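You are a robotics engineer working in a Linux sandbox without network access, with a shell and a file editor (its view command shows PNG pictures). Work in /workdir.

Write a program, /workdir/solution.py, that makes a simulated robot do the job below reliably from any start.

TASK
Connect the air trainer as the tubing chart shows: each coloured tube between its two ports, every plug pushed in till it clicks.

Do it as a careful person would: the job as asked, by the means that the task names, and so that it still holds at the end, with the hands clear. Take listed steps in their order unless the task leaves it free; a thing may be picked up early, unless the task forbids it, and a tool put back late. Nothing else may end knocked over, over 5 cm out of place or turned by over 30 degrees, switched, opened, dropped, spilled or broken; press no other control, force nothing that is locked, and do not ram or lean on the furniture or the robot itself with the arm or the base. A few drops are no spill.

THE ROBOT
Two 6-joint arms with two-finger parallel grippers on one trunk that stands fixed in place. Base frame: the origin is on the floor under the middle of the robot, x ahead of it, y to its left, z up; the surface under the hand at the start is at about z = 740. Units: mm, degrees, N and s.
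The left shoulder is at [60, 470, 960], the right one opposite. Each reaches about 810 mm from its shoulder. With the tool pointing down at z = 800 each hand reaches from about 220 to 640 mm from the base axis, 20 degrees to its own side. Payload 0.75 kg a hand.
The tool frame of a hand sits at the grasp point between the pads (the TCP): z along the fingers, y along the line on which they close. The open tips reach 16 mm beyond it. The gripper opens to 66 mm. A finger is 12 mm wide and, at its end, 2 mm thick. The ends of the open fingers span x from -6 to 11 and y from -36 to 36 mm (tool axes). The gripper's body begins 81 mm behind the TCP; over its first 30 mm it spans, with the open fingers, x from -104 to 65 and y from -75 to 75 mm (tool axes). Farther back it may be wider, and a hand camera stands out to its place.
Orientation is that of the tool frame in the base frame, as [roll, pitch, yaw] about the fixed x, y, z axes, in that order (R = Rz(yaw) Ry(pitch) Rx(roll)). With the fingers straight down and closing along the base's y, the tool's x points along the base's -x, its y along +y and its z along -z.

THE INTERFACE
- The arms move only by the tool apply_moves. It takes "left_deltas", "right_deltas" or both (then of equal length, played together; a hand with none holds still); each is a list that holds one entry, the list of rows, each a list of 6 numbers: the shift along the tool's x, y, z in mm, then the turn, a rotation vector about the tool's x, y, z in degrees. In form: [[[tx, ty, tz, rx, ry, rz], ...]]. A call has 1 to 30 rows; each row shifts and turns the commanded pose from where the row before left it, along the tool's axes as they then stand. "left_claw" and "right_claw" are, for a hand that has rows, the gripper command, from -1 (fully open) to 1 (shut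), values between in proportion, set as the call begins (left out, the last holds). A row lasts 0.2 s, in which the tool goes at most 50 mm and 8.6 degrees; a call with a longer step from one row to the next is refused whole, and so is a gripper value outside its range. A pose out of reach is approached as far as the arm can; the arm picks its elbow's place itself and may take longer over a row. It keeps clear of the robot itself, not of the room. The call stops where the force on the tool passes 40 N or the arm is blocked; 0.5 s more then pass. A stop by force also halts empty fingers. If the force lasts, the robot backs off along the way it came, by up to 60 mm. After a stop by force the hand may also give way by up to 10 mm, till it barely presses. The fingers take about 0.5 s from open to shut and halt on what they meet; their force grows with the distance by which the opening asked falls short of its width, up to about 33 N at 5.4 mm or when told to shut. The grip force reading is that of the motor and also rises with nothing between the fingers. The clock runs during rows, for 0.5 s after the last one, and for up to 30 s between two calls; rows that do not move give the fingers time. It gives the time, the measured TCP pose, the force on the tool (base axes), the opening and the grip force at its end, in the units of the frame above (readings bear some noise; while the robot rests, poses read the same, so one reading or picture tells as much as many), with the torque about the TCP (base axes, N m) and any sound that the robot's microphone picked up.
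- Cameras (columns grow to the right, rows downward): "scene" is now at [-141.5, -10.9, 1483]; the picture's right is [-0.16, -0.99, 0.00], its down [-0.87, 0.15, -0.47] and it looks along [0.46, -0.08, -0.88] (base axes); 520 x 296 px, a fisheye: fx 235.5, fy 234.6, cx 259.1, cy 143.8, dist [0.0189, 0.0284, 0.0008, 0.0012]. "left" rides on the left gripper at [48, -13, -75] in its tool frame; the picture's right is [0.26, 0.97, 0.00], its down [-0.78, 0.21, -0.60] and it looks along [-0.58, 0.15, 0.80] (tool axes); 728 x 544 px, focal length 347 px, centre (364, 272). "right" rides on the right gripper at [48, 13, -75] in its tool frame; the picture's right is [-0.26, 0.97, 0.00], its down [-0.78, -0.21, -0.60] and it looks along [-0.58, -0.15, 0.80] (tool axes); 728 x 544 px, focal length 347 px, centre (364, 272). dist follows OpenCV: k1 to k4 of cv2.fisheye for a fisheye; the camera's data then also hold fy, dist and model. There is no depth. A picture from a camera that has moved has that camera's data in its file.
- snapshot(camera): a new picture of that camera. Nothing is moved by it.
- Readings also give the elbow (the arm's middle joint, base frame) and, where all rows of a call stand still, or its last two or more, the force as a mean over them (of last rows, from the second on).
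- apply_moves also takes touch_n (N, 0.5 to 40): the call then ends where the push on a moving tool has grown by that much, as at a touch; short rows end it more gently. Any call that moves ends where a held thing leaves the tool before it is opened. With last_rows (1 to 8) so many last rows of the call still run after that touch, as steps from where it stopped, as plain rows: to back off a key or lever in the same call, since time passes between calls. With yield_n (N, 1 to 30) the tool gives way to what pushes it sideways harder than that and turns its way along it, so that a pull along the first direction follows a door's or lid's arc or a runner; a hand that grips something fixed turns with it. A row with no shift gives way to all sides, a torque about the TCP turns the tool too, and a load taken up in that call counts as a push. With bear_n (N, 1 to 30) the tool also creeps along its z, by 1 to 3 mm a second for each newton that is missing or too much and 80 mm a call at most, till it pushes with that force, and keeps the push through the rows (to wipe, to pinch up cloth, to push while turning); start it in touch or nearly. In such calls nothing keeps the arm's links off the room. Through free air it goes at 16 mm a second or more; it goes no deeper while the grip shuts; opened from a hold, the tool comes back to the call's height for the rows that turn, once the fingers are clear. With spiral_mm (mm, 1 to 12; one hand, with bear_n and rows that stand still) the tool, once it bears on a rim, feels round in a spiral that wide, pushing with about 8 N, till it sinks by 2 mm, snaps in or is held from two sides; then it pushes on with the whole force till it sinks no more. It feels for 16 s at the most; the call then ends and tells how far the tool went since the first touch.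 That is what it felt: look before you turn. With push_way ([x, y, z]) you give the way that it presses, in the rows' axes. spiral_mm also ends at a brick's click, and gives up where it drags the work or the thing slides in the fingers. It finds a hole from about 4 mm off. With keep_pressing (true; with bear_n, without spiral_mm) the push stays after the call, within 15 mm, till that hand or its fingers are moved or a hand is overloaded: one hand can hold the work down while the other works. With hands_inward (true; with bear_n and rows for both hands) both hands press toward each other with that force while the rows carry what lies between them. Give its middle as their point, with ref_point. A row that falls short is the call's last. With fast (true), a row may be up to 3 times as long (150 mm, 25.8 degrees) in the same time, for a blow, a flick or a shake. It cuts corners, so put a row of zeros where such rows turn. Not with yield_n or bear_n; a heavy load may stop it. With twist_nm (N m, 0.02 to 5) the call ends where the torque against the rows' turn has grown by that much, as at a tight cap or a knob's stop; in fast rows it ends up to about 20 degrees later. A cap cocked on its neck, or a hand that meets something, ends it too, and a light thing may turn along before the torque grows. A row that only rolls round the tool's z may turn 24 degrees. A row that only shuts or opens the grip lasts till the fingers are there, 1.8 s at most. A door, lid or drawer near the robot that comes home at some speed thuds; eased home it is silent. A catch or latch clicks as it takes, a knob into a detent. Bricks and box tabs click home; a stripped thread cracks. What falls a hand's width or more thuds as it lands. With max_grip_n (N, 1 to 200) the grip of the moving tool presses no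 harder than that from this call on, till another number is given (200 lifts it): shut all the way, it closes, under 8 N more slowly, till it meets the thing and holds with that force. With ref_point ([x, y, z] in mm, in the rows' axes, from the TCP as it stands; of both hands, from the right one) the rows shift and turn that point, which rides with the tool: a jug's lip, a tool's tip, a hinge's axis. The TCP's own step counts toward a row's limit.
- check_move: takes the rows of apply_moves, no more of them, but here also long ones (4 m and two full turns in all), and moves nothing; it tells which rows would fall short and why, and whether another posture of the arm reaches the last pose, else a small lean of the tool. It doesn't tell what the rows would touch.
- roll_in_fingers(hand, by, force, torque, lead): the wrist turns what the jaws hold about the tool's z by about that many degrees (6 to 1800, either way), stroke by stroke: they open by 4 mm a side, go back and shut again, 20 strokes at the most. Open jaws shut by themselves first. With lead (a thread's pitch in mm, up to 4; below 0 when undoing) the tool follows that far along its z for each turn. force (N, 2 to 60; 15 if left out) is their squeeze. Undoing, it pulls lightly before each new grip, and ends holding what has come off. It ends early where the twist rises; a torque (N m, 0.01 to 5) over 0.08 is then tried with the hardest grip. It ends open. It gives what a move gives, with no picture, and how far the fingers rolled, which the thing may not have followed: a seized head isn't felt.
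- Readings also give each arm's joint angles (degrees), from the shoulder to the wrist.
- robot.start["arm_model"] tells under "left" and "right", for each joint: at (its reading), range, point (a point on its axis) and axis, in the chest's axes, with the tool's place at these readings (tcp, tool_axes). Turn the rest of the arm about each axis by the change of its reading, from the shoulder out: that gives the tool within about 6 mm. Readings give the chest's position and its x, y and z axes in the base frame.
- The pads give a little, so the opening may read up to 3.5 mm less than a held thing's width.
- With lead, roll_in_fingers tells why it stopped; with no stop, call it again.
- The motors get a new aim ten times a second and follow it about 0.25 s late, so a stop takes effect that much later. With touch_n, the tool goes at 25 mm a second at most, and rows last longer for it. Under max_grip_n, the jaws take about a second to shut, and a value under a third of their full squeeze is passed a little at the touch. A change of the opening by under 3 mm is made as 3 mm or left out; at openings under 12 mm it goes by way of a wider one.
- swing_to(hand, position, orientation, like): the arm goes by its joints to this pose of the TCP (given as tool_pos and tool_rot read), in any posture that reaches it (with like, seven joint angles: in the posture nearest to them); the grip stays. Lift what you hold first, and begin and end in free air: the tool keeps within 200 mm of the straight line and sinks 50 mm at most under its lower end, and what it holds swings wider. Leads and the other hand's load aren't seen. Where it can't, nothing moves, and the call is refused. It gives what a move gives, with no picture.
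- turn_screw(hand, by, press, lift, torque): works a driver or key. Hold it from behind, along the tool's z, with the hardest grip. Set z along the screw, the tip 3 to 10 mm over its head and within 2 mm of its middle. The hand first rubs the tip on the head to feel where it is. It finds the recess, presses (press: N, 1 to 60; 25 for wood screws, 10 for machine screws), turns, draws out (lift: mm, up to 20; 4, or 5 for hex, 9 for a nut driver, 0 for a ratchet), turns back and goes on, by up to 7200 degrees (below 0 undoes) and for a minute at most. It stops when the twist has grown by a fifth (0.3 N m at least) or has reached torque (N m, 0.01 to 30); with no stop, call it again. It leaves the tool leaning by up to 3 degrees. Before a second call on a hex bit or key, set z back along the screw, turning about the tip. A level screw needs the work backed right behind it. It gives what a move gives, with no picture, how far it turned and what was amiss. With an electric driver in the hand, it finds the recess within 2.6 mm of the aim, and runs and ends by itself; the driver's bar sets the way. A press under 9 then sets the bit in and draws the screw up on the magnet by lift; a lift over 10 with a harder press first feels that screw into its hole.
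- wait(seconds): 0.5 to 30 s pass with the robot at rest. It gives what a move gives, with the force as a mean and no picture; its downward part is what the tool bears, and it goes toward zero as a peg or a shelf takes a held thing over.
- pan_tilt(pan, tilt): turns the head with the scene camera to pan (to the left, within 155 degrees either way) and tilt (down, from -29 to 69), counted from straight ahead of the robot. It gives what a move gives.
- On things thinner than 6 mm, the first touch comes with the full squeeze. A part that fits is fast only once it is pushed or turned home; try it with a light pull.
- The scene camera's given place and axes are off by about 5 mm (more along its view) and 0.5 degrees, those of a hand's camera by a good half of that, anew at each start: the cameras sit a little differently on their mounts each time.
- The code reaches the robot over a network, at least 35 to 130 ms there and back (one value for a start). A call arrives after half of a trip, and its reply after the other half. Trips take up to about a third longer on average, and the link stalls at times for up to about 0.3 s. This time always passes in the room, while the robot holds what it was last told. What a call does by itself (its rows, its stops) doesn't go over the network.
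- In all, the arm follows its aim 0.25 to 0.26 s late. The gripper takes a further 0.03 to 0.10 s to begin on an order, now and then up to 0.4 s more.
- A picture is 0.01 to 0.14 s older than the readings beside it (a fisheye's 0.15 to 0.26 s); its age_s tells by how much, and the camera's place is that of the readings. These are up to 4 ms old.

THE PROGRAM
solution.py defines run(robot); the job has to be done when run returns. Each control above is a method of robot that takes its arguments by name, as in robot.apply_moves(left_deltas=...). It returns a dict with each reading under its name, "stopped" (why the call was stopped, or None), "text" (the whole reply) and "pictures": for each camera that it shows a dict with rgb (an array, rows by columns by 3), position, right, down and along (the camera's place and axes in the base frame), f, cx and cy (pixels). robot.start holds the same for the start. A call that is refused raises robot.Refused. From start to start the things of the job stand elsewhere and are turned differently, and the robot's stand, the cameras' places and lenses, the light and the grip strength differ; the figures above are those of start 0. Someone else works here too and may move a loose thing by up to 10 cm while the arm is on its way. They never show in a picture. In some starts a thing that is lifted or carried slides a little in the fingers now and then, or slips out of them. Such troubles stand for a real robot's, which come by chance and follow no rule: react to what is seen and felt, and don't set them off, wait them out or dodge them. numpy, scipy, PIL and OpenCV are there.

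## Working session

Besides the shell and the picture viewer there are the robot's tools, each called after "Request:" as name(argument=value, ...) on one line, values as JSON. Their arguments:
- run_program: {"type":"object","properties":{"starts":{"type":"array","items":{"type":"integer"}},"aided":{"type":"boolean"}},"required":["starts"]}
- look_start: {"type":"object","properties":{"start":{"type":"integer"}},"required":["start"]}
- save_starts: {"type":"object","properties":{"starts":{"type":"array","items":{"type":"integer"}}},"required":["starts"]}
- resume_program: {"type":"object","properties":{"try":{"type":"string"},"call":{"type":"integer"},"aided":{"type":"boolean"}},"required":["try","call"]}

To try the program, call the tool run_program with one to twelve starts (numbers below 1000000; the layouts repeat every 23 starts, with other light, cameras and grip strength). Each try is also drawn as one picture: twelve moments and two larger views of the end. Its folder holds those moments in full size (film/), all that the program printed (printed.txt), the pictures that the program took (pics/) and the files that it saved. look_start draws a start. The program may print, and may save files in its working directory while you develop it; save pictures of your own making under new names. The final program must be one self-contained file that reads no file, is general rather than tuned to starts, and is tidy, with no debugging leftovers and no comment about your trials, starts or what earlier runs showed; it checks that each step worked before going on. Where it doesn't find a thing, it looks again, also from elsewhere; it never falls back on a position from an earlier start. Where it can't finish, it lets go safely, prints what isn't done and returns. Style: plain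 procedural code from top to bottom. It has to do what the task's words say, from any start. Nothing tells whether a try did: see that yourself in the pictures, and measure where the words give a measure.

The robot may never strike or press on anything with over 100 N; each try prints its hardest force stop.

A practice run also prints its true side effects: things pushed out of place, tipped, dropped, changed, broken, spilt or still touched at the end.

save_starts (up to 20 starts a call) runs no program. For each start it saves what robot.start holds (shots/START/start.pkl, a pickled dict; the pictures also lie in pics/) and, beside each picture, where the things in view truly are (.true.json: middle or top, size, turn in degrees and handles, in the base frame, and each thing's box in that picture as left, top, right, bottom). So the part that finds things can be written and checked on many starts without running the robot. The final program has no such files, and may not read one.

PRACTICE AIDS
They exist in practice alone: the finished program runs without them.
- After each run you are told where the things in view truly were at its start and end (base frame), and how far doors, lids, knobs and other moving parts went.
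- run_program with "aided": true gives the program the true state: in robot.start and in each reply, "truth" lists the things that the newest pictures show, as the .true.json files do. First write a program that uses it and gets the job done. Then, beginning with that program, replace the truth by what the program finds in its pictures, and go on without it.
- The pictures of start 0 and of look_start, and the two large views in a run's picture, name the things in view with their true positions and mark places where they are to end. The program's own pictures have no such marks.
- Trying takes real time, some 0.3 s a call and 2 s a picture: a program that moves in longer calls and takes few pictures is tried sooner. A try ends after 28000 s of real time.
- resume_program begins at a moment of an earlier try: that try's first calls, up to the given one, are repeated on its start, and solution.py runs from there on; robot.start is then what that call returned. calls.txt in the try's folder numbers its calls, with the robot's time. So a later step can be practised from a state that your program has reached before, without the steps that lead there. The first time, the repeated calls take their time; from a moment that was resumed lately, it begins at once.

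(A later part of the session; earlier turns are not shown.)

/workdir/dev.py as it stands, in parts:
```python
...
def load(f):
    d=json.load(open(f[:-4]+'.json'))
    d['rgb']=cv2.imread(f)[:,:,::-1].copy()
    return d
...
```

View /workdir/tmp/a.png

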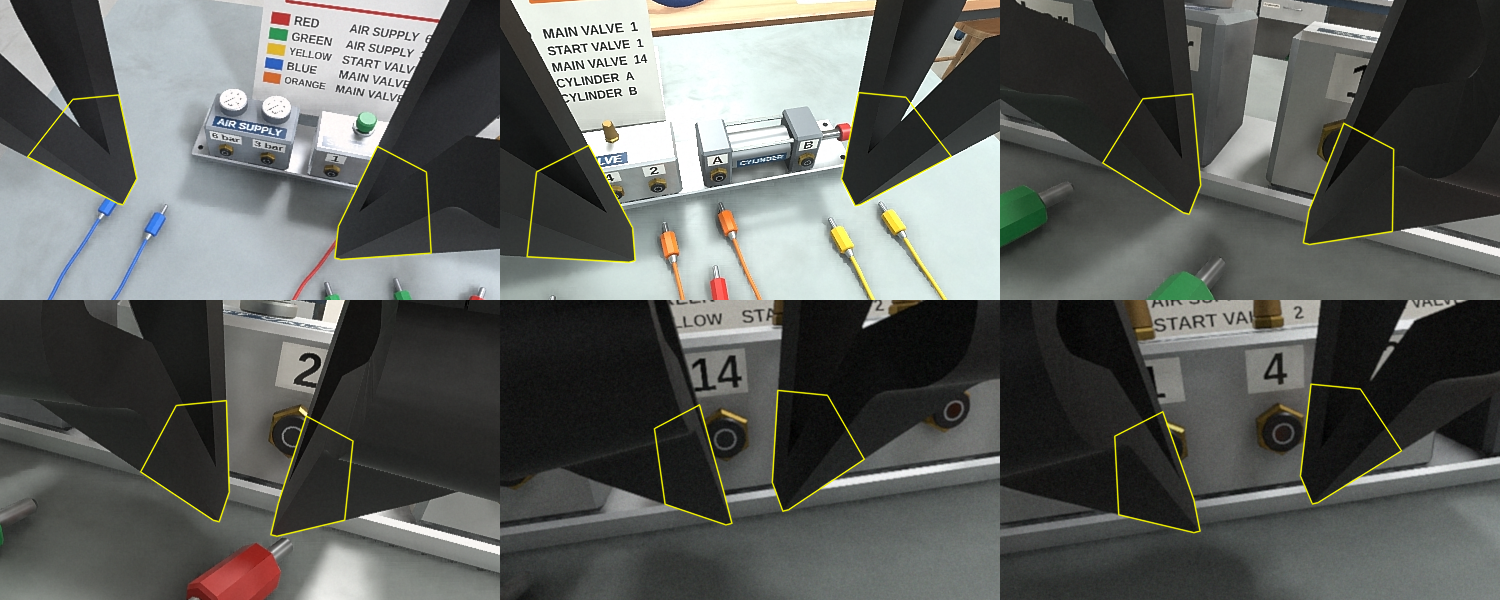

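```bash
mkdir -p /workdir/src; cd /workdir; cat > src/a_head.py <<'EOF'
"""Connect the air trainer as its tubing chart shows.

Each arm's errors are measured from the rings of the ports, the plugs are found by their colour and
outline, and each plug is carried to its port, lined up by sight and pushed in till it clicks.
Units are mm, degrees and N. A pose is a pair (position, rotation matrix) in the base frame.
"""
import itertools

import cv2
import numpy as np
from scipy import ndimage

HANDS = ("left", "right")
JOINTS = [0, 1, 3, 4, 5, 6]

# The trainer: its ports in a row from left to right, and how far left of its button each lies.
PORTS = ("AIR SUPPLY 6 bar", "AIR SUPPLY 3 bar", "START VALVE 1", "START VALVE 2", "MAIN VALVE 14",
         "MAIN VALVE 1", "MAIN VALVE 4", "MAIN VALVE 2", "CYLINDER A", "CYLINDER B")
PORT_Y = np.array([159.0, 104.9, 24.8, -26.2, -104.2, -150.2, -196.1, -242.1, -310.0, -415.7])
PORT_HEIGHT = 40.0
RING_RADIUS = 4.1
TABLE_Z = 740.0
CHART = {"red": (0, 5), "green": (1, 2), "yellow": (3, 4), "blue": (6, 8), "orange": (7, 9)}

# A plug: its x runs from the middle of the eight-sided body towards the nipple.
PLUG_RADIUS = 7.5
BODY_END = 13.0
NIPPLE_END = 27.5
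FERRULE_END = -21.5
HUES = {"red": (-14, 2, 11), "orange": (12, 22, 35), "yellow": (36, 46, 62),
        "green": (115, 138, 160), "blue": (205, 218, 235)}

# What may be wrong: the trainer's place and turn, then for each arm the zeros of its joints and the
# shifts and turns of its base and its camera. SLACK is what is left over in a single picture.
TRAINER_DOUBT = [150.0, 250.0, 2.0, 2.0]
ARM_DOUBT = [1.5, 1.2, 1.8, 3.5, 2.5, 2.0, 3.0, 3.0, 3.0, 0.4, 0.4, 0.4, 0.6, 0.6, 0.8, 0.25, 0.25, 0.25]
DOUBT = np.array(TRAINER_DOUBT + 2 * ARM_DOUBT)
SLACK = np.array([0.35, 0.35, 0.45, 0.08, 0.08, 0.08])
ERRORS_OF = {"left": slice(4, 22), "right": slice(22, 40)}

# How far each joint's aim must lead it before it slides up or down.
LEAD_UP = np.array([0.36, 0.35, 0.45, 0.2, 0.2, 0.3])
LEAD_DOWN = np.array([-0.36, -0.75, -0.5, -0.2, -0.2, -0.3])

DEGREE = np.pi / 180
UP = np.array([0.0, 0.0, 1.0])
EOF
cat > src/b_geom.py <<'EOF'


# ---------------------------------------------------------------- geometry

def turn(*vector):
    """The rotation matrix of a rotation vector in degrees."""
    return cv2.Rodrigues(np.array(vector, float) * DEGREE)[0]


def turn_vector(rotation):
    return cv2.Rodrigues(rotation)[0][:, 0] / DEGREE


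def compose(first, second):
    return first[0] + first[1] @ second[0], first[1] @ second[1]


def invert(pose):
    return -pose[1].T @ pose[0], pose[1].T


def nudge(pose, step):
    """The pose after a shift and a turn about its own origin, both in outer axes."""
    return pose[0] + step[:3], turn(*step[3:]) @ pose[1]


def difference(pose, other):
    """The step that nudges the other pose onto this one."""
    return np.r_[pose[0] - other[0], turn_vector(pose[1] @ other[1].T)]


def place(pose, points):
    return np.asarray(points, float) @ pose[1].T + pose[0]


def square_up(matrix):
    left, _, right = np.linalg.svd(matrix)
    return left @ right


def tool_turn(heading, tilt, roll=0.0):
    """Fingers down, tilted so that they point towards the heading, then rolled about the heading."""
    return turn(0, 0, heading) @ turn(roll, 0, 0) @ turn(0, -tilt, 0) @ np.diag([-1.0, 1.0, -1.0])


def heading_of(pose):
    return np.arctan2(pose[1][1, 0], pose[1][0, 0]) / DEGREE


def wrap(angle):
    return (angle + 180) % 360 - 180


# ---------------------------------------------------------------- the arms' geometry

def chain(arm, angles):
    """The tool's pose at these joint angles, with the axis of each joint and a point on it."""
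    rotation, shift = np.eye(3), arm["chest"]
    axes, points = np.empty((6, 3)), np.empty((6, 3))
    for k in range(6):
        axis, point = arm["axes"][k], arm["points"][k]
        axes[k], points[k] = rotation @ axis, rotation @ point + shift
        rotation = rotation @ cv2.Rodrigues(axis * ((angles[k] - arm["zero"][k]) * DEGREE))[0]
        shift = points[k] - rotation @ point
    return compose((shift, rotation), arm["tool"]), axes, points


def twists(axes, points, position):
    """How a frame at this position shifts and turns for one degree about each of the axes."""
    return np.vstack([np.cross(axes, position - points).T * DEGREE, axes.T])


def solve_joints(arm, pose, angles):
    """The joint angles near the given ones that read as this pose, and how far they miss it."""
    weight = np.array([1.0, 1.0, 1.0, 3.0, 3.0, 3.0])
    for _ in range(25):
        tool, axes, points = chain(arm, angles)
        miss = difference(pose, tool) * weight
        if np.abs(miss).max() < 0.02:
            break
        slope = twists(axes, points, tool[0]) * weight[:, None]
        step = np.linalg.solve(slope.T @ slope + 1e-3 * np.eye(6), slope.T @ miss)
        angles = angles + step * min(1.0, 20 / np.abs(step).max())
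    return angles, np.abs(miss).max()


def base_error(arm, errors):
    """The transform from where the arm's base is said to be to where it is."""
    shoulder, rotation = arm["chest"] + arm["points"][1], turn(*errors[9:12])
    return shoulder + errors[6:9] - rotation @ shoulder, rotation


def true_tool(job, hand, angles):
    arm, errors = job[hand], job["errors"][ERRORS_OF[hand]]
    return compose(base_error(arm, errors), chain(arm, angles + errors[:6])[0])


def joints_for(job, hand, pose, angles):
    """The joint readings at which the tool truly has this pose, and how far they miss it."""
    arm, errors = job[hand], job["errors"][ERRORS_OF[hand]]
    found, miss = solve_joints(arm, compose(invert(base_error(arm, errors)), pose), angles + errors[:6])
    return found - errors[:6], miss


def true_camera(job, errors, view):
    """A view's camera pose under these errors, and how it changes with each of them."""
    arm, own = job[view["hand"]], errors[ERRORS_OF[view["hand"]]]
    tool, axes, points = chain(arm, view["angles"] + own[:6])
    tool = compose(base_error(arm, own), tool)
    camera = compose(tool, nudge(arm["mount"], own[12:]))
    shift = np.eye(6, 3)
    slope = np.zeros((6, len(errors)))
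    slope[:, ERRORS_OF[view["hand"]]] = np.hstack([
        twists(axes, points, camera[0]), shift, twists(np.eye(3), points[1], camera[0]),
        shift @ tool[1], np.roll(shift, 3, axis=0) @ tool[1]])
    return camera, slope


def read_tool(reply, hand):
    roll, pitch, yaw = reply[hand + "_tool_rot"]
    return np.array(reply[hand + "_tool_pos"], float), turn(0, 0, yaw) @ turn(0, pitch, 0) @ turn(roll, 0, 0)


def read_camera(picture):
    axes = np.array([picture["right"], picture["down"], picture["along"]], float).T
    return np.array(picture["position"], float), square_up(axes)


def describe_arm(start, hand):
    model = start["arm_model"][hand]
    axes = np.array(model["axis"], float)[JOINTS]
    tool = read_tool(start, hand)
    mount = compose(invert(tool), read_camera(start["pictures"][hand]))
    zero = np.array(model["at"], float)[JOINTS]
    return {"chest": np.array(start["chest position"], float), "zero": zero,
            "axes": axes / np.linalg.norm(axes, axis=1, keepdims=True),
            "points": np.array(model["point"], float)[JOINTS], "range": np.array(model["range"], float)[JOINTS],
            "tool": (np.array(model["tcp"], float), square_up(np.array(model["tool_axes"], float).T)),
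            "read_mount": mount, "mount": mount, "angles": zero, "aim": tool, "drift": np.zeros(6),
            "opening": start[hand + "_grip_width"]}
EOF
cat > src/c_move.py <<'EOF'


# ---------------------------------------------------------------- moving

def take_readings(job, reply):
    for hand in HANDS:
        arm = job[hand]
        rough = np.array(reply[hand + "_joint angles"], float)[JOINTS]
        arm["angles"] = solve_joints(arm, read_tool(reply, hand), rough)[0]
        arm["opening"] = reply[hand + "_grip_width"]
        arm["force"] = np.array(reply[hand + "_force"], float)
    return reply


def tool_pose(job, hand):
    return true_tool(job, hand, job[hand]["angles"])


def rows_between(start, end, stride):
    """Equal rows that take the tool along a straight line, each at most a stride long."""
    shift, spin = end[0] - start[0], turn_vector(start[1].T @ end[1])
    count = int(np.ceil(max(np.linalg.norm(shift) / stride, np.linalg.norm(spin) / min(8.0, stride / 2), 1)))
    return [np.r_[(start[1] @ turn(*spin * k / count)).T @ shift / count, spin / count].tolist()
            for k in range(count)]


def send_aims(job, hand, aims, stride, opening=None, **options):
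    """Command the tool through these poses, given as they are read. Returns the last reply."""
    arm = job[hand]
    rows = []
    for aim in aims:
        rows += rows_between(arm["aim"], aim, stride)
        arm["aim"] = aim
    if opening is not None:
        options[hand + "_claw"] = float(np.clip(1 - opening / 33, -1, 1))
    for first in range(0, len(rows), 30):
        reply = job["robot"].apply_moves(**{hand + "_deltas": [rows[first:first + 30]]}, **options)
        take_readings(job, reply)
        if reply["stopped"]:
            arm["aim"] = read_tool(reply, hand)
            arm["drift"] = np.zeros(6)
            break
    return reply


def follow_line(job, hand, start, end, angles):
    """The joint angles at short steps along a straight move, or None where the arm can't follow it."""
    step = difference(end, start)
    count = int(np.ceil(max(np.linalg.norm(step[:3]) / 40, np.linalg.norm(step[3:]) / 10, 1)))
    low, high = job[hand]["range"].T
    track = []
    for k in range(1, count + 1):
        angles, miss = joints_for(job, hand, nudge(start, step * k / count), angles)
        if miss > 1 or np.any(angles < low + 2) or np.any(angles > high - 2):
            return None
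        track.append(angles)
    return np.array(track)


def move(job, hand, *poses, stride=40.0, opening=None, **options):
    """Take the tool through these true poses, with each joint's aim leading it by its friction."""
    arm = job[hand]
    before = arm["angles"]
    lead = solve_joints(arm, arm["aim"], before)[0] - before
    here, angles, aims = tool_pose(job, hand), before, []
    for pose in poses:
        track = follow_line(job, hand, here, pose, angles)
        if track is None:
            raise RuntimeError(f"the {hand} arm can't reach {np.round(pose[0])}")
        last_step = track[-1] - (track[-2] if len(track) > 1 else angles)
        wanted = np.where(last_step > 0, LEAD_UP, LEAD_DOWN) + arm["drift"]
        share = np.clip(np.abs(last_step) / 0.12, 0, 1)
        lead = share * wanted + (1 - share) * np.clip(lead, 0.8 * LEAD_DOWN + arm["drift"], 0.8 * LEAD_UP + arm["drift"])
        here, angles = pose, track[-1]
        aims.append(chain(arm, angles + lead)[0])
    reply = send_aims(job, hand, aims, stride, opening, **options)
    if not reply["stopped"]:
        gain = np.where(np.abs(angles - before) < 3, 0.6, 0.0) * share
        arm["drift"] = np.clip(0.9 * arm["drift"] + gain * (angles - arm["angles"]), -0.8, 0.8)
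    return reply


def settle(job, hand, pose, tolerance=1.0, tries=4, point=(0, 0, 0)):
    """Correct the tool till a point of it lies where it should. Returns the distance that is left."""
    for attempt in range(tries + 1):
        miss = np.linalg.norm(place(pose, point) - place(tool_pose(job, hand), point))
        if miss < tolerance or attempt == tries:
            return miss
        move(job, hand, pose)


def set_fingers(job, hand, opening):
    return send_aims(job, hand, [job[hand]["aim"]], 40.0, opening)
EOF
cat > src/d_see.py <<'EOF'


# ---------------------------------------------------------------- pictures

def make_view(job, hand, picture):
    arm = job[hand]
    read = compose(read_camera(picture), invert(arm["read_mount"]))
    view = {"hand": hand, "rgb": np.asarray(picture["rgb"], np.float32), "opening": arm["opening"],
            "lens": (picture["f"], np.array([picture["cx"], picture["cy"]]) - 0.5), "layers": {},
            "angles": solve_joints(arm, read, arm["angles"])[0]}
    view["grey"] = view["rgb"].mean(axis=2)
    view["camera"] = true_camera(job, job["errors"], view)[0]
    return view


def snapshot(job, hand):
    return make_view(job, hand, job["robot"].snapshot(camera=hand)["pictures"][hand])


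def project(lens, camera, points):
    local = (points - camera[0]) @ camera[1]
    return local[..., :2] / np.maximum(local[..., 2:], 1.0) * lens[0] + lens[1]


def pixel_slope(lens, camera, points):
    """How the pixels of these points change as the camera is nudged: points by 2 by 6."""
    here = project(lens, camera, points)
    return np.stack([(project(lens, nudge(camera, step), points) - here) / 0.01 for step in 0.01 * np.eye(6)], -1)


def hit_plane(view, pixels, point, normal):
    """Where the rays through these pixels meet a plane, and their depths there."""
    flat = (np.asarray(pixels, float) - view["lens"][1]) / view["lens"][0]
    rays = np.concatenate([flat, np.ones_like(flat[..., :1])], -1) @ view["camera"][1].T
    depth = (point - view["camera"][0]) @ normal / (rays @ normal + 1e-9)
    return view["camera"][0] + rays * depth[..., None], depth


def sample(image, pixels, outside=0.0):
    pixels = np.asarray(pixels, np.float32)
    return cv2.remap(image, pixels[..., 0], pixels[..., 1], cv2.INTER_LINEAR, borderValue=outside)


def outline(pixels, spacing):
    """Spots along the hull of these corners: their weights for each corner, and the outward normals."""
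    hull = cv2.convexHull(pixels.astype(np.float32), returnPoints=False)[:, 0]
    weights, normals = [], []
    for first, second in zip(hull, np.roll(hull, -1)):
        along = pixels[second] - pixels[first]
        length = np.hypot(*along)
        if length > 1.5:
            count = max(1, int(length / spacing))
            block = np.zeros((count, len(pixels)))
            block[:, second] = (np.arange(count) + 0.5) / count
            block[:, first] = 1 - block[:, second]
            weights.append(block)
            normals += [[along[1] / length, -along[0] / length]] * count
    return (np.vstack(weights), np.array(normals)) if weights else (np.zeros((0, len(pixels))), np.zeros((0, 2)))


def in_hull(corners, pixels, margin):
    hull = cv2.convexHull(corners.astype(np.float32))
    return np.array([cv2.pointPolygonTest(hull, (float(u), float(v)), True) > -margin for u, v in pixels], bool)


# ---------------------------------------------------------------- the fingers

def finger_corners(opening, side, length=28.0):
    """The corners of the end of one finger, in the tool's frame."""
    corners = []
    for back in (0.0, length):
        inner = opening / 2 + 0.09 * back
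        outer = inner + 1.7 + 0.35 * back
        corners += [(-1.9 - 0.35 * back, side * inner, 15.5 - back), (8.05 + 0.28 * back, side * inner, 15.5 - back),
                    (-1.9 - 0.175 * back, side * outer, 15.5 - back), (8.05 + 0.2 * back, side * outer, 15.5 - back)]
    return np.array(corners)


def measure_mount(job, hand, views):
    """Find where the camera sits on the hand, from the edges of the open fingers."""
    given = job[hand]["read_mount"]
    doubt = np.array([2.5, 2.5, 3.5, 0.1, 0.1, 0.1])
    found = np.zeros(6)
    for reach in (24, 24, 16, 12, 8, 6, 4, 4):
        mount = nudge(given, found)
        matrix, pull = np.diag(doubt ** -2), -found / doubt ** 2
        offsets = np.arange(-reach, reach + 0.1, 0.25)
        for view, side in itertools.product(views, (1, -1)):
            image = cv2.GaussianBlur(view["grey"] if reach < 6 else 100 * np.log(view["grey"] + 25), (0, 0), 1.0)
            corners = finger_corners(view["opening"], side)
            weights, normals = outline(project(view["lens"], mount, corners), 4.0)
            real = weights[:, :4].any(axis=1)
            points, normals = weights[real] @ corners, normals[real]
            across = sample(image, project(view["lens"], mount, points)[:, None] + normals[:, None] * offsets[:, None])
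            rise = across[:, 8:] - across[:, :-8]
            miss = offsets[4:-4][rise.argmax(axis=1)]
            weight = (rise.max(axis=1) > 15) / (1 + (4 * miss / reach) ** 2)
            slope = np.einsum("ni,nij->nj", normals, pixel_slope(view["lens"], mount, points))
            matrix += slope.T @ (slope * weight[:, None])
            pull += slope.T @ (weight * miss)
        found += np.linalg.solve(matrix, pull)
    job[hand]["mount"] = nudge(given, found)


# ---------------------------------------------------------------- the ports, and the arms' errors

def trainer_pose(errors):
    """The trainer's frame: on the line of the ports, level with the button, with x into the ports."""
    return np.array([520.0, 150.0, TABLE_Z + PORT_HEIGHT]) + errors[:3], turn(0, 0, errors[3])


def port_points(errors):
    return place(trainer_pose(errors), np.outer(PORT_Y, [0, 1, 0]))


def ring_match(image, radius):
    """How much each pixel looks like the middle of a thin bright ring in a dark collar."""
    steps = np.arange(-int(1.8 * radius), int(1.8 * radius) + 1)
    distance = np.hypot(*np.meshgrid(steps, steps)) / radius
    collar = (distance < 1.75).astype(np.float32)
    ring = np.exp(-0.5 * ((distance - 1) / 0.14) ** 2)
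    ring = (ring - np.average(ring, weights=collar)) * collar
    total, squares = cv2.filter2D(image, -1, collar), cv2.filter2D(image ** 2, -1, collar)
    spread = np.maximum(squares - total ** 2 / collar.sum(), 0) + 4 * collar.sum()
    return cv2.filter2D(image, -1, ring / np.linalg.norm(ring)) / np.sqrt(spread)


def find_rings(view, pose, half_width, half_height, scales, least=0.72):
    """The pixels of the rings that show in a rectangle on the y-z plane of this pose."""
    grain = 0.4
    across, up = np.arange(-half_width, half_width, grain), np.arange(-half_height, half_height, grain)
    grid = np.stack(np.broadcast_arrays(0.0, across[None], up[:, None]), -1)
    flat = sample(view["grey"], project(view["lens"], view["camera"], place(pose, grid)))
    match = np.max([ring_match(flat, scale * RING_RADIUS / grain) for scale in scales], axis=0)
    peaks = (match == ndimage.maximum_filter(match, 25)) & (match > least)
    pixels = []
    for row, column in np.argwhere(peaks[1:-1, 1:-1]):
        near = match[row:row + 3, column:column + 3]
        fine = [0.5 * (a - c) / min(a - 2 * b + c, -1e-6) for a, b, c in (near[1], near[:, 1])]
        spot = grid[row + 1, column + 1] + grain * np.r_[0, fine]
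        pixels.append(project(view["lens"], view["camera"], place(pose, spot)))
    return np.array(pixels).reshape(-1, 2)


def predict_rings(job, errors, view, ports):
    """The pixels of these ports' rings, how they change with the errors, and their own scatter."""
    camera, camera_slope = true_camera(job, errors, view)
    points = port_points(errors)[ports]
    by_camera = pixel_slope(view["lens"], camera, points)
    slope = by_camera @ camera_slope
    slope[..., :3] = -by_camera[..., :3]
    slope[..., 3] = -np.einsum("nij,nj->ni", by_camera[..., :3], np.cross(UP, points - trainer_pose(errors)[0])) * DEGREE
    slack = by_camera.reshape(-1, 6) * SLACK
    scatter = slack @ slack.T + 0.3 ** 2 * np.eye(len(slack))
    return project(view["lens"], camera, points), slope.reshape(len(slack), -1), scatter


def fit_errors(job, sightings, errors, rounds):
    """The errors that best explain the rings seen, their covariance and the misfit that is left."""
    for _ in range(rounds):
        matrix, pull, misfit = np.diag(DOUBT ** -2), -errors / DOUBT ** 2, np.sum((errors / DOUBT) ** 2)
        for sighting in sightings:
            pixels, slope, scatter = predict_rings(job, errors, sighting, sighting["ports"])
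            miss = (sighting["pixels"] - pixels).ravel()
            weight = np.linalg.inv(scatter)
            size = miss @ weight @ miss
            if rounds == 1:
                weight /= max(1.0, size / (3 * len(miss)))
            matrix += slope.T @ weight @ slope
            pull += slope.T @ weight @ miss
            misfit += size
        errors = errors + np.linalg.solve(matrix, pull)
    return errors, np.linalg.inv(matrix), misfit


def make_sighting(view, ports, pixels):
    return {"hand": view["hand"], "angles": view["angles"], "lens": view["lens"],
            "ports": np.array(ports), "pixels": np.array(pixels)}


def name_rings(job, view, pixels):
    """The longest match of the rings, taken from left to right, with the spacing of the ports."""
    trainer = trainer_pose(job["errors"])
    spots = (hit_plane(view, pixels, trainer[0], trainer[1][:, 0])[0] - trainer[0]) @ trainer[1]
    order = np.argsort(-spots[:, 1])
    pixels, spots = pixels[order], spots[order]
    matches = set()
    for rings in itertools.combinations(range(len(pixels)), 3):
        ends = spots[list(rings)]
        line = np.polyfit(ends[:, 1], ends[:, 2], 1)
        on_line = np.abs(np.polyval(line, spots[:, 1]) - spots[:, 2]) < 2
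        if not on_line[list(rings)].all():
            continue
        for ports in itertools.combinations(range(len(PORTS)), 3):
            along = PORT_Y[list(ports)]
            gain, offset, bend = np.linalg.solve(np.c_[ends[:, 1], np.ones(3), -ends[:, 1] * along], along)
            if 0.6 < gain < 1.6 and abs(bend) < 1e-3:
                gaps = np.abs(((gain * spots[:, 1] + offset) / (1 + bend * spots[:, 1]))[:, None] - PORT_Y)
                good = np.flatnonzero(on_line & (gaps.min(axis=1) < 1.5))
                matches.add((tuple(good), tuple(gaps.argmin(axis=1)[good])))
    for rings, ports in sorted(matches, key=lambda match: -len(match[0]))[:6]:
        if len(rings) >= 5:
            sighting = make_sighting(view, ports, pixels[list(rings)])
            sightings = job["sightings"] + [sighting]
            errors, spread, misfit = fit_errors(job, sightings, job["errors"], 6)
            if misfit < 40 + 5 * sum(len(each["ports"]) for each in sightings):
                job.update(errors=errors, spread=spread, sightings=sightings)
                return True
    return False


def find_trainer(job, view):
    """Look for the whole row of ports in a view, knowing only roughly where it stands."""
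    middle, rotation = trainer_pose(job["errors"])
    window = np.array([middle[0], view["camera"][0][1], middle[2]]), rotation
    pixels = find_rings(view, window, 400, 90, (0.72, 0.85, 1.0, 1.17, 1.37), 0.62)
    return 5 <= len(pixels) <= 16 and name_rings(job, view, pixels)


def follow_rings(job, view):
    """Find the rings of the free ports near where they are expected and refine the errors by them."""
    trainer, points = trainer_pose(job["errors"]), port_points(job["errors"])
    expected, slope, scatter = predict_rings(job, job["errors"], view, np.arange(len(PORTS)))
    scatter = scatter + slope @ job["spread"] @ slope.T
    found = {}
    for port, point in enumerate(points):
        ray = point - view["camera"][0]
        inside = np.all((expected[port] > 8) & (expected[port] < np.array(view["grey"].shape[::-1]) - 8))
        if inside and port not in job["filled"] and ray @ trainer[1][:, 0] > 0.45 * np.linalg.norm(ray):
            pixels = find_rings(view, (point, trainer[1]), 22, 22, (1.0,), 0.76)
            if len(pixels) == 1:
                found[port] = pixels[0]
    while found:
        ports = list(found)
        rows = np.ravel([(2 * port, 2 * port + 1) for port in ports])
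        weight = np.linalg.inv(scatter[np.ix_(rows, rows)])
        surprise = weight @ (np.array(list(found.values())) - expected[ports]).ravel() / np.sqrt(np.diag(weight))
        if np.abs(surprise).max() < 6:
            job["sightings"].append(make_sighting(view, ports, list(found.values())))
            for _ in range(2):
                job["errors"], job["spread"], _ = fit_errors(job, job["sightings"], job["errors"], 1)
            view["camera"] = true_camera(job, job["errors"], view)[0]
            break
        del found[ports[np.abs(surprise).argmax() // 2]]
    view["rings"] = found


def look(job, hand):
    view = snapshot(job, hand)
    follow_rings(job, view)
    return view


# ---------------------------------------------------------------- the plugs

def octagons(*sections):
    """The corners of eight-sided sections of a plug, each given as (x, radius across the flats)."""
    angles = (22.5 + 45 * np.arange(8)) * DEGREE
    return np.vstack([np.c_[np.full(8, x), np.cos(angles), np.sin(angles)] * [1, 1.082 * radius, 1.082 * radius]
                      for x, radius in sections])


BODY = octagons((-BODY_END, 6.5), (1 - BODY_END, PLUG_RADIUS), (BODY_END - 1, PLUG_RADIUS), (BODY_END, 6.5))
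FERRULE = octagons((-BODY_END, 4.6), (FERRULE_END, 3.2), (FERRULE_END - 8, 3.0))
NIPPLE = octagons((BODY_END, 3.0), (NIPPLE_END, 3.0))


def colour_layers(view, colour):
    """Where a view shows this colour, and how strongly."""
    if "hsv" not in view:
        view["hsv"] = cv2.cvtColor(cv2.GaussianBlur(view["rgb"], (0, 0), 0.8) / 255, cv2.COLOR_RGB2HSV)
    if colour not in view["layers"]:
        low, middle, high = HUES[colour]
        hue, saturation, value = cv2.split(view["hsv"])
        mask = ((hue - low) % 360 <= high - low) & (saturation > 0.36) & (value > 0.12)
        strength = view["rgb"] @ np.cos((middle - np.array([0, 120, 240])) * DEGREE).astype(np.float32)
        view["layers"][colour] = mask.astype(np.float32), strength
    return view["layers"][colour]


def colour_edges(view, colour, pixels, normals, reach):
    """How far outwards from each pixel the colour ends; NaN where it doesn't end within reach."""
    offsets = np.arange(-reach - 3.5, reach + 3.6, 0.5)
    lines = pixels[:, None] + normals[:, None] * offsets[:, None]
    mask, strength = (sample(layer, lines, np.nan) for layer in colour_layers(view, colour))
    ends = (mask[:, 7:-8] >= 0.5) & (mask[:, 8:-7] < 0.5)
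    nearest = np.where(ends, np.abs(offsets[7:-8]), np.inf).argmin(axis=1) + 7
    near = np.take_along_axis(strength, nearest[:, None] + np.arange(-7, 8), axis=1)
    inner, outer = near[:, :4].mean(axis=1), near[:, -3:].mean(axis=1)
    share = np.clip((near[:, 2:-2] - outer[:, None]) / np.maximum(inner - outer, 1)[:, None], -0.2, 1.2)
    edge = offsets[nearest - 5] - 0.25 + 0.5 * share.sum(axis=1)
    return np.where(ends.any(axis=1) & (inner - outer > 10), edge, np.nan)


def visible_outline(job, view, plug, held):
    """The points of a plug's outline that neither its metal ends nor the fingers hide, with normals."""
    lens, camera, mount = view["lens"], view["camera"], job[view["hand"]]["mount"]
    weights, normals = outline(project(lens, camera, place(plug, BODY)), 2.5)
    points = weights @ BODY
    pixels = project(lens, camera, place(plug, points))
    hidden = np.any((pixels < 5) | (pixels > np.array(view["grey"].shape[::-1]) - 5), axis=1)
    ahead = (camera[0] - plug[0]) @ plug[1][:, 0]
    if abs(ahead) > BODY_END:
        hidden |= in_hull(project(lens, camera, place(plug, NIPPLE if ahead > 0 else FERRULE)), pixels, 1.0)
    for side in [np.sign(mount[0][1])] if held else (1, -1):
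        hidden |= in_hull(project(lens, mount, finger_corners(view["opening"], side, 60.0)), pixels, 2.0)
    return points[~hidden], normals[~hidden], 1 - hidden.mean() if len(hidden) else 0.0


def fit_plug(job, view, colour, guess, doubt, reaches=(8, 6, 4, 3, 3), held=False):
    """Fit a plug's outline to a view; doubt is in the plug's own axes.

    Returns its pose, the share of its visible outline that matches, and the share that is visible."""
    found, doubt = np.zeros(6), np.array(doubt, float)
    for reach in reaches:
        plug = compose(guess, (found[:3], turn(*found[3:])))
        points, normals, visible = visible_outline(job, view, plug, held)
        if len(points) < 8:
            return plug, 0.0, visible
        camera = compose(invert(guess), view["camera"])
        pixels = project(view["lens"], view["camera"], place(plug, points))
        miss = np.nan_to_num(colour_edges(view, colour, pixels, normals, reach), nan=1e3)
        moved = [project(view["lens"], camera, place((step[:3], turn(*step[3:])), points))
                 for step in found + 0.01 * np.eye(6)]
        slope = np.einsum("ni,jni->nj", normals, (np.array(moved) - pixels) / 0.01)
        weight = (miss < 100) / (1 + (3.5 * miss / reach) ** 2) * (3 / reach) ** 2
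        found += np.linalg.solve(slope.T @ (slope * weight[:, None]) + np.diag(doubt ** -2),
                                 slope.T @ (weight * miss) - found / doubt ** 2)
    return compose(guess, (found[:3], turn(*found[3:]))), np.mean(np.abs(miss) < 1.3), visible


def overlap(view, mask, plug):
    """The share of a plug's silhouette that a mask covers."""
    corners = project(view["lens"], view["camera"], place(plug, BODY))
    hull = cv2.convexHull(np.round(corners).astype(np.int32))
    left, top, width, height = cv2.boundingRect(hull)
    if max(width, height) > 400:
        return 0.0
    shape = cv2.fillConvexPoly(np.zeros((height, width), np.uint8), hull - (left, top), 1)
    pixels = np.argwhere(shape)[:, ::-1] + (left, top)
    return sample(mask, pixels[None, ::1 + len(pixels) // 2000]).mean()


def tube_behind(view, colour, plug):
    """How much of the stretch just behind a plug's ferrule shows the tube's colour."""
    grid = np.stack(np.broadcast_arrays(FERRULE_END - np.arange(2.0, 12.0)[:, None], np.arange(-3.0, 3.1)[None], 0.0), -1)
    pixels = project(view["lens"], view["camera"], place(plug, grid))
    return sample(colour_layers(view, colour)[0], pixels).max(axis=1).mean()


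def table_height(job):
    return trainer_pose(job["errors"])[0][2] - PORT_HEIGHT


def find_plugs(job, view, colour):
    """The loose plugs of one colour in a view, each as (pose, how well it is seen)."""
    mask = colour_layers(view, colour)[0]
    level = UP * (table_height(job) + PLUG_RADIUS)
    trainer, ports = trainer_pose(job["errors"]), port_points(job["errors"])
    thickness = cv2.distanceTransform(mask.astype(np.uint8), cv2.DIST_L2, 5)
    pixels = np.argwhere(thickness > 3)[:, ::-1]
    depth = hit_plane(view, pixels, level, UP)[1]
    thick = pixels[(depth > 0) & (thickness[pixels[:, 1], pixels[:, 0]] * depth > 0.62 * PLUG_RADIUS * view["lens"][0])]
    cores = np.zeros(mask.shape, np.uint8)
    cores[thick[:, 1], thick[:, 0]] = 1
    plugs = []
    for pixel in cv2.connectedComponentsWithStats(cores)[3][1:]:
        middle, depth = hit_plane(view, pixel, level, UP)
        local = (middle - trainer[0]) @ trainer[1]
        behind_ports = local[0] > 25 and PORT_Y[-1] - 130 < local[1] < PORT_Y[0] + 50
        if behind_ports or local[0] > 150 or np.linalg.norm(middle - view["camera"][0]) > 480:
            continue
        seated = [ports[port] - trainer[1][:, 0] * BODY_END for port in CHART[colour] if port in job["filled"]]
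        if any(np.linalg.norm(project(view["lens"], view["camera"], point) - pixel)
               < 9 * view["lens"][0] / np.linalg.norm(point - view["camera"][0]) for point in seated):
            continue
        guesses = [(middle, turn(0, 0, heading)) for heading in range(0, 180, 15)]
        guess = max(guesses, key=lambda pose: overlap(view, mask, pose))
        plug = fit_plug(job, view, colour, guess, (6, 6, 3, 5, 6, 20))[0]
        back = plug[0], plug[1] @ turn(0, 0, 180)
        behind = [tube_behind(view, colour, pose) for pose in (plug, back)]
        plug, match, visible = fit_plug(job, view, colour, (plug, back)[int(behind[1] > behind[0])],
                                        (6, 6, 3, 5, 6, 20), (3, 3))
        if match > 0.55 and visible > 0.4 and overlap(view, mask, plug) > 0.55:
            plugs.append((plug, match * visible * (0.3 + abs(behind[0] - behind[1]))))
    return plugs
EOF
cat > src/e_survey.py <<'EOF'


# ---------------------------------------------------------------- getting to know the place

def side_of(hand):
    return 1 if hand == "left" else -1


def park(job, hand, opening=None):
    """Take a hand up and out of the other one's way."""
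    here = tool_pose(job, hand)
    rest = np.array([400.0, 430.0 * side_of(hand), 1000.0]), tool_turn(0, 0)
    move(job, hand, (np.r_[here[0][:2], max(here[0][2], 900.0)], here[1]), rest, opening=opening)


def get_bearings(job):
    """Measure the cameras' mounts, find the trainer and learn the errors of both arms."""
    for hand in HANDS:
        park(job, hand)
    for hand in HANDS:
        side = side_of(hand)
        views = [make_view(job, hand, job["robot"].start["pictures"][hand])]
        for y in (380, 220):
            move(job, hand, (np.array([350.0, side * y, 900.0]), tool_turn(0, -5)))
            views.append(snapshot(job, hand))
        measure_mount(job, hand, views)
        for x, y, z, tilt, heading in ((330, 130, 880, 45, 0), (380, 90, 860, 45, 0), (300, 60, 900, 50, -10),
                                       (350, 200, 880, 45, -15), (400, 150, 880, 40, -10)):
            move(job, hand, (np.array([x, 30 + side * y, z], float), tool_turn(side * heading, tilt)), opening=0)
            if find_trainer(job, snapshot(job, hand)):
                break
        else:
            raise RuntimeError("the trainer's ports aren't in sight")
        ports = port_points(job["errors"])[::side]
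        inner = 40.0 * side
        for share, back, up, tilt, heading in ((0.0, 130, 70, 30, 0), (0.0, 90, 140, 5, -20), (0.4, 70, 40, 25, 10),
                                               (0.7, 150, 130, 10, 15), (0.8, 190, 60, 35, -15)):
            y = inner + share * (ports[0][1] - inner)
            move(job, hand, (np.array([ports[0][0] - back, y, ports[0][2] + up]), tool_turn(side * heading, tilt)), opening=66)
            look(job, hand)
        park(job, hand)


def new_job(robot):
    job = {"robot": robot, "errors": np.zeros(len(DOUBT)), "spread": np.diag(DOUBT ** 2), "sightings": [], "filled": {}}
    for hand in HANDS:
        job[hand] = describe_arm(robot.start, hand)
    return job
EOF
cat > build.sh <<'EOF'
#!/bin/bash
cd /workdir; cat src/[a-z]_*.py > lib.py
EOF
chmod +x build.sh; ./build.sh
cat > solution.py <<'EOF'
import sys, pickle, time
sys.path.insert(0, '/workdir')
from lib import *
import lib
np.set_printoptions(precision=1, suppress=True, linewidth=200)
def run(robot):
    t=time.time()
    job = new_job(robot)
    get_bearings(job)
    print('real',time.time()-t,'trainer', trainer_pose(job['errors'])[0], job['errors'][3], [len(s['ports']) for s in job['sightings']], 'misfit',fit_errors(job,job['sightings'],job['errors'],1)[2])
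    truth = {}
    for hand in HANDS:
        for y in (420, 260, 100):
            r=move(job, hand, (np.array([430.0, side_of(hand)*y, 900.0]), tool_turn(0, 0)), opening=0)
            v = look(job, hand)
            for t in r['truth']:
                if 'plug' in t['name']: truth[tuple(t['centre'])] = t
            for c in CHART:
                for p, q in find_plugs(job, v, c):
                    mid = place(p, [3,0,0])
                    k = min(truth, key=lambda k: np.linalg.norm(mid-k))
                    print(hand[0], y, c[0], mid-k-[0,0,.4], '%.1f q%.2f' % (wrap(heading_of(p)-truth[k]['yaw']-90), q), end=' | ')
            print()
        park(job, hand)
    job.pop('robot'); pickle.dump(job, open('job.pkl','wb'))
EOF
```

```text
(no output)
```

Request:
run_program(starts=[9], aided=true)

```text
start 9: the program crashed; ended at 30 s after 27 calls; force stops 0; side effects: none; picture: runs/008_start9/film.png
truly, at the start (base frame, mm): red link tube middle [325.0, 43.0, 743.0]; red tube plug middle [422.0, 157.0, 747.0], turned -70.0 degrees; red tube plug middle [473.0, 16.0, 747.0], turned -70.0 degrees; green link tube middle [297.0, 282.0, 743.0]; green tube plug middle [391.0, 292.0, 747.0], turned -105.0 degrees; green tube plug middle [374.0, 226.0, 747.0], turned -105.0 degrees; yellow link tube middle [358.0, -189.0, 743.0]; yellow tube plug middle [446.0, -155.0, 748.0], turned -90.0 degrees; yellow tube plug middle [447.0, -223.0, 747.0], turned -90.0 degrees; blue link tube middle [425.0, 401.0, 743.0]; blue tube plug middle [506.0, 460.0, 747.0], turned -74.0 degrees; blue tube plug middle [525.0, 395.0, 747.0], turned -74.0 degrees; orange link tube middle [413.0, -135.0, 743.0]; orange tube plug middle [487.0,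 -107.0, 747.0], turned -57.0 degrees; orange tube plug middle [524.0, -164.0, 747.0], turned -57.0 degrees; start valve button middle [617.0, 213.0, 830.0], slid to -0.0 (shut 0.0, open 5.0)
truly, at the end (base frame, mm): red link tube middle [325.0, 43.0, 743.0]; red tube plug middle [422.0, 157.0, 747.0], turned -70.0 degrees; red tube plug middle [473.0, 16.0, 747.0], turned -70.0 degrees; green link tube middle [297.0, 282.0, 743.0]; green tube plug middle [391.0, 292.0, 747.0], turned -105.0 degrees; green tube plug middle [374.0, 226.0, 747.0], turned -105.0 degrees; yellow link tube middle [358.0, -189.0, 743.0]; yellow tube plug middle [446.0, -155.0, 748.0], turned -90.0 degrees; yellow tube plug middle [447.0, -223.0, 747.0], turned -90.0 degrees; blue link tube middle [425.0, 401.0, 743.0]; blue tube plug middle [506.0, 460.0, 747.0], turned -74.0 degrees; blue tube plug middle [525.0, 395.0, 747.0], turned -74.0 degrees; orange link tube middle [413.0, -135.0, 743.0]; orange tube plug middle [487.0, -107.0, 747.0], turned -57.0 degrees; orange tube plug middle [524.0, -164.0, 747.0], turned -57.0 degrees; start valve button middle [617.0, 213.0, 830.0], slid to -0.0 (shut 0.0, open 5.0)
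truly, parts that move: start valve button slides from 0 (shut) to 5 (open) mm: -0 at the start, -0 to -0 on the way, -0 at the end
Traceback (most recent call last):
  File "solution.py", line 9, in run
    get_bearings(job)
    ~~~~~~~~~~~~^^^^^
  File "/workdir/lib.py", line 704, in get_bearings
    move(job, hand, (np.array([ports[0][0] - back, y, ports[0][2] + up]), tool_turn(side * heading, tilt)), opening=66)
    ~~~~^^^^^^^^^^^^^^^^^^^^^^^^^^^^^^^^^^^^^^^^^^^^^^^^^^^^^^^^^^^^^^^^^^^^^^^^^^^^^^^^^^^^^^^^^^^^^^^^^^^^^^^^^^^^^^^
  File "/workdir/lib.py", line 255, in move
    raise RuntimeError(f"the {hand} arm can't reach {np.round(pose[0])}")
RuntimeError: the right arm can't reach [480. -40. 920.]
```

```bash
cd /workdir; python3 - <<'EOF'
s=open('src/c_move.py').read()
s=s.replace('''def move(job, hand, *poses''','''def can_reach(job, hand, *poses):
    here, angles = tool_pose(job, hand), job[hand]["angles"]
    for pose in poses:
        track = follow_line(job, hand, here, pose, angles)
        if track is None:
            return False
        here, angles = pose, track[-1]
    return True


def move(job, hand, *poses''')
open('src/c_move.py','w').write(s)
s=open('src/e_survey.py').read()
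s=s.replace('''            move(job, hand, (np.array([ports[0][0] - back, y, ports[0][2] + up]), tool_turn(side * heading, tilt)), opening=66)
            look(job, hand)
''','''            pose = np.array([ports[0][0] - back, y, ports[0][2] + up]), tool_turn(side * heading, tilt)
            while not can_reach(job, hand, pose):
                pose[0][:2] += -20, 10 * side
            move(job, hand, pose, opening=66)
            look(job, hand)
''')
open('src/e_survey.py','w').write(s)
EOF
./build.sh; wc -l lib.py; sed -i 's/np.array(\[430.0, side_of(hand)\*y, 900.0\])/np.array([400.0, side_of(hand)*y, 900.0])/' solution.py
```

```text
726 lib.py
```

Request:
run_program(starts=[9], aided=true)

```text
start 9: the program ran to its end; ended at 54 s after 50 calls; force stops 0; side effects: none; picture: runs/009_start9/film.png
truly, at the start (base frame, mm): red link tube middle [325.0, 43.0, 743.0]; red tube plug middle [422.0, 157.0, 747.0], turned -70.0 degrees; red tube plug middle [473.0, 16.0, 747.0], turned -70.0 degrees; green link tube middle [297.0, 282.0, 743.0]; green tube plug middle [391.0, 292.0, 747.0], turned -105.0 degrees; green tube plug middle [374.0, 226.0, 747.0], turned -105.0 degrees; yellow link tube middle [358.0, -189.0, 743.0]; yellow tube plug middle [446.0, -155.0, 748.0], turned -90.0 degrees; yellow tube plug middle [447.0, -223.0, 747.0], turned -90.0 degrees; blue link tube middle [425.0, 401.0, 743.0]; blue tube plug middle [506.0, 460.0, 747.0], turned -74.0 degrees; blue tube plug middle [525.0, 395.0, 747.0], turned -74.0 degrees; orange link tube middle [413.0, -135.0, 743.0]; orange tube plug middle [487.0, -107.0, 747.0], turned -57.0 degrees; orange tube plug middle [524.0, -164.0, 747.0], turned -57.0 degrees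; start valve button middle [617.0, 213.0, 830.0], slid to -0.0 (shut 0.0, open 5.0)
truly, at the end (base frame, mm): red link tube middle [325.0, 43.0, 743.0]; red tube plug middle [422.0, 157.0, 747.0], turned -70.0 degrees; red tube plug middle [473.0, 16.0, 747.0], turned -70.0 degrees; green link tube middle [297.0, 282.0, 743.0]; green tube plug middle [391.0, 292.0, 747.0], turned -105.0 degrees; green tube plug middle [374.0, 226.0, 747.0], turned -105.0 degrees; yellow link tube middle [358.0, -189.0, 743.0]; yellow tube plug middle [446.0, -155.0, 748.0], turned -90.0 degrees; yellow tube plug middle [447.0, -223.0, 747.0], turned -90.0 degrees; blue link tube middle [425.0, 401.0, 743.0]; blue tube plug middle [506.0, 460.0, 747.0], turned -74.0 degrees; blue tube plug middle [525.0, 395.0, 747.0], turned -74.0 degrees; orange link tube middle [413.0, -135.0, 743.0]; orange tube plug middle [487.0, -107.0, 747.0], turned -57.0 degrees; orange tube plug middle [524.0, -164.0, 747.0], turned -57.0 degrees
truly, parts that move: start valve button slides from 0 (shut) to 5 (open) mm: -0 at the start, -0 to -0 on the way, -0 at the end
real 21.11953592300415 trainer [567.4 222.8 780.8] 0.906895577817265 [7, 3, 2, 2, 6, 2, 1, 3] misfit 26.796462712399375
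l 420 g [-9.2  8.5  0.3] -179.7 q0.22 | 
l 260 r [-0.9  8.1  1.6] 1.5 q1.16 | l 260 g [-7.6  7.7 -1.4] -178.7 q0.28 | l 260 g [-2.1  7.4 -2.8] 1.1 q1.13 | l 260 b [-4.7  9.3  0.1] 2.5 q1.08 | 
l 100 r [ 0.1  7.7 -0.1] 0.6 q1.13 | l 100 r [2.2 7.5 0.8] -0.0 q1.13 | l 100 g [-1.5  8.7 -3.5] -1.1 q1.21 | l 100 b [-3.9 11.2 -0.5] 3.4 q0.55 | l 100 o [2.8 9.6 3.6] 1.5 q0.25 | 
r 420 y [7.8 7.5 1.1] 1.7 q0.80 | 
r 260 y [8.7 8.4 0.1] 0.5 q1.14 | r 260 y [8.7 8.4 0.4] 1.0 q1.13 | r 260 o [7.8 8.6 1.9] -0.3 q1.12 | 
r 100 r [ 5.  10.8  0.2] 0.8 q1.12 | r 100 y [ 8.7  8.7 -2.4] 1.6 q0.81 | r 100 y [ 6.7 10.   0.9] -0.4 q1.16 |
```

```bash
cd /workdir; cat > harness.py <<'EOF'
import pickle, time, os, numpy as np
np.set_printoptions(precision=1, suppress=True, linewidth=200)
class Tap:
    """Counts the calls and keeps the replies, for looking at a try afterwards."""
    def __init__(s, robot, n=0):
        s.robot=robot; s.start=robot.start; s.Refused=robot.Refused; s.n=n; s.log=[]; s.truth={}; s.last=robot.start; s.t0=time.time()
    def __getattr__(s, name):
        f=getattr(s.robot,name)
        def call(**kw):
            r=f(**kw); s.n+=1
            s.log.append((s.n,name,kw,{k:v for k,v in r.items() if k!='pictures'}))
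            if name=='snapshot': s.pic=r
            else: s.last=r
            extra=[k for k in r if not (k.startswith(('left','right','chest','head')) or k in('stopped','text','time','truth','pictures','taken'))]
            if r.get('stopped') or extra: print('  [call %d %s]'%(s.n,name), r.get('stopped'), {k:r[k] for k in extra})
            return r
        return call
def save(job, name):
    j={k:v for k,v in job.items() if k!='robot'}
    j['n']=job['robot'].n
    pickle.dump(j,open(name+'.pkl','wb')); print('checkpoint',name,'at call',j['n'])
def restore(robot, path):
    j=pickle.load(open(path,'rb')); j['robot']=Tap(robot,j.pop('n')); return j
def keep(job, view, name):
    v={k:x for k,x in view.items() if k not in('layers','hsv','grey')}; v['rgb']=v['rgb'].astype(np.uint8)
    j={k:x for k,x in job.items() if k not in('robot','sightings','views')}
    os.makedirs('v',exist_ok=True); pickle.dump((j,v,job['robot'].pic.get('truth')),open('v/%04d_%s.pkl'%(job['robot'].n,name),'wb'))
def load_view(path):
    j,v,t=pickle.load(open(path,'rb')); v['rgb']=v['rgb'].astype(np.float32); v['grey']=v['rgb'].mean(2); v['layers']={}; j.setdefault('sightings',[]); return j,v,t
EOF
cat > src/f_grasp.py <<'EOF'


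# ---------------------------------------------------------------- holding a plug

def grip_for(tilt):
    """Where a plug taken off the table at this tilt lies in the tool's frame."""
    depth = 15.5 - (6.0 - 5.5 * np.sin(tilt * DEGREE)) / np.cos(tilt * DEGREE)
    return np.array([2.5, 0.0, depth]), tool_turn(0, tilt).T


def shifted(pose, x=0.0, y=0.0, z=0.0):
    return pose[0] + np.array([x, y, z]), pose[1]
EOF
./build.sh
cat > solution.py <<'EOF'
import sys
sys.path.insert(0, '/workdir')
from lib import *
from harness import *
def show(job, v, c, name):
    keep(job, v, name)
    print(name, job['robot'].n, [(t['centre'], t['yaw']+90, t['tilt']) for t in job['robot'].pic['truth'] if t['name']==c+' tube plug'])
def run(robot):
    job = new_job(Tap(robot))
    get_bearings(job)
    print('trainer', trainer_pose(job['errors'])[0], job['errors'][3])
    save(job, 'cal')
    h, c, tilt = 'left', 'green', 22
    move(job, h, (np.array([440.0, 160, 880.0]), tool_turn(0, 0)), opening=0)
    v = look(job, h)
    plug = min(find_plugs(job, v, c), key=lambda p: p[0][0][1])[0]
    for up in (60, 25):
        tool = compose((plug[0], turn(0,0,heading_of(plug))), invert(grip_for(tilt)))
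        move(job, h, shifted(tool, z=up), opening=34)
        print('settle', settle(job, h, shifted(tool, z=up)))
        v = look(job, h); show(job, v, c, 'above')
        plug = min(find_plugs(job, v, c), key=lambda p: np.linalg.norm(p[0][0]-plug[0]))[0]
        print('plug', plug[0], turn_vector(plug[1]))
    tool = compose((plug[0], turn(0,0,heading_of(plug))), invert(grip_for(tilt)))
    move(job, h, shifted(tool, z=3), stride=10)
    for i in range(3):
        print('miss', difference(tool_pose(job,h), tool), job[h]['force']); move(job, h, tool)
    print('miss', difference(tool_pose(job,h), tool), job[h]['force'])
    v = look(job, h); show(job, v, c, 'down')
    r = set_fingers(job, h, 0); print('grip', r[h+'_grip_width'], r[h+'_gripper_force'])
    v = look(job, h); show(job, v, c, 'shut')
    r = move(job, h, shifted(tool, z=35), stride=15); print('grip', r[h+'_grip_width'], r[h+'_gripper_force'])
    v = look(job, h); show(job, v, c, 'lifted')
    tr = trainer_pose(job['errors']); port = port_points(job['errors'])[2]
    for back in (40, 20, 10):
        tool = compose((port-tr[1][:,0]*(NIPPLE_END+back), tr[1]), invert(grip_for(tilt)))
        move(job, h, tool, stride=20)
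        print('settle', settle(job, h, tool))
        v = look(job, h); show(job, v, c, 'front'); print(v['rings'].keys())
        if back==40: save(job, 'front')
    robot.snapshot(camera='scene')
EOF
```

```text
(no output)
```

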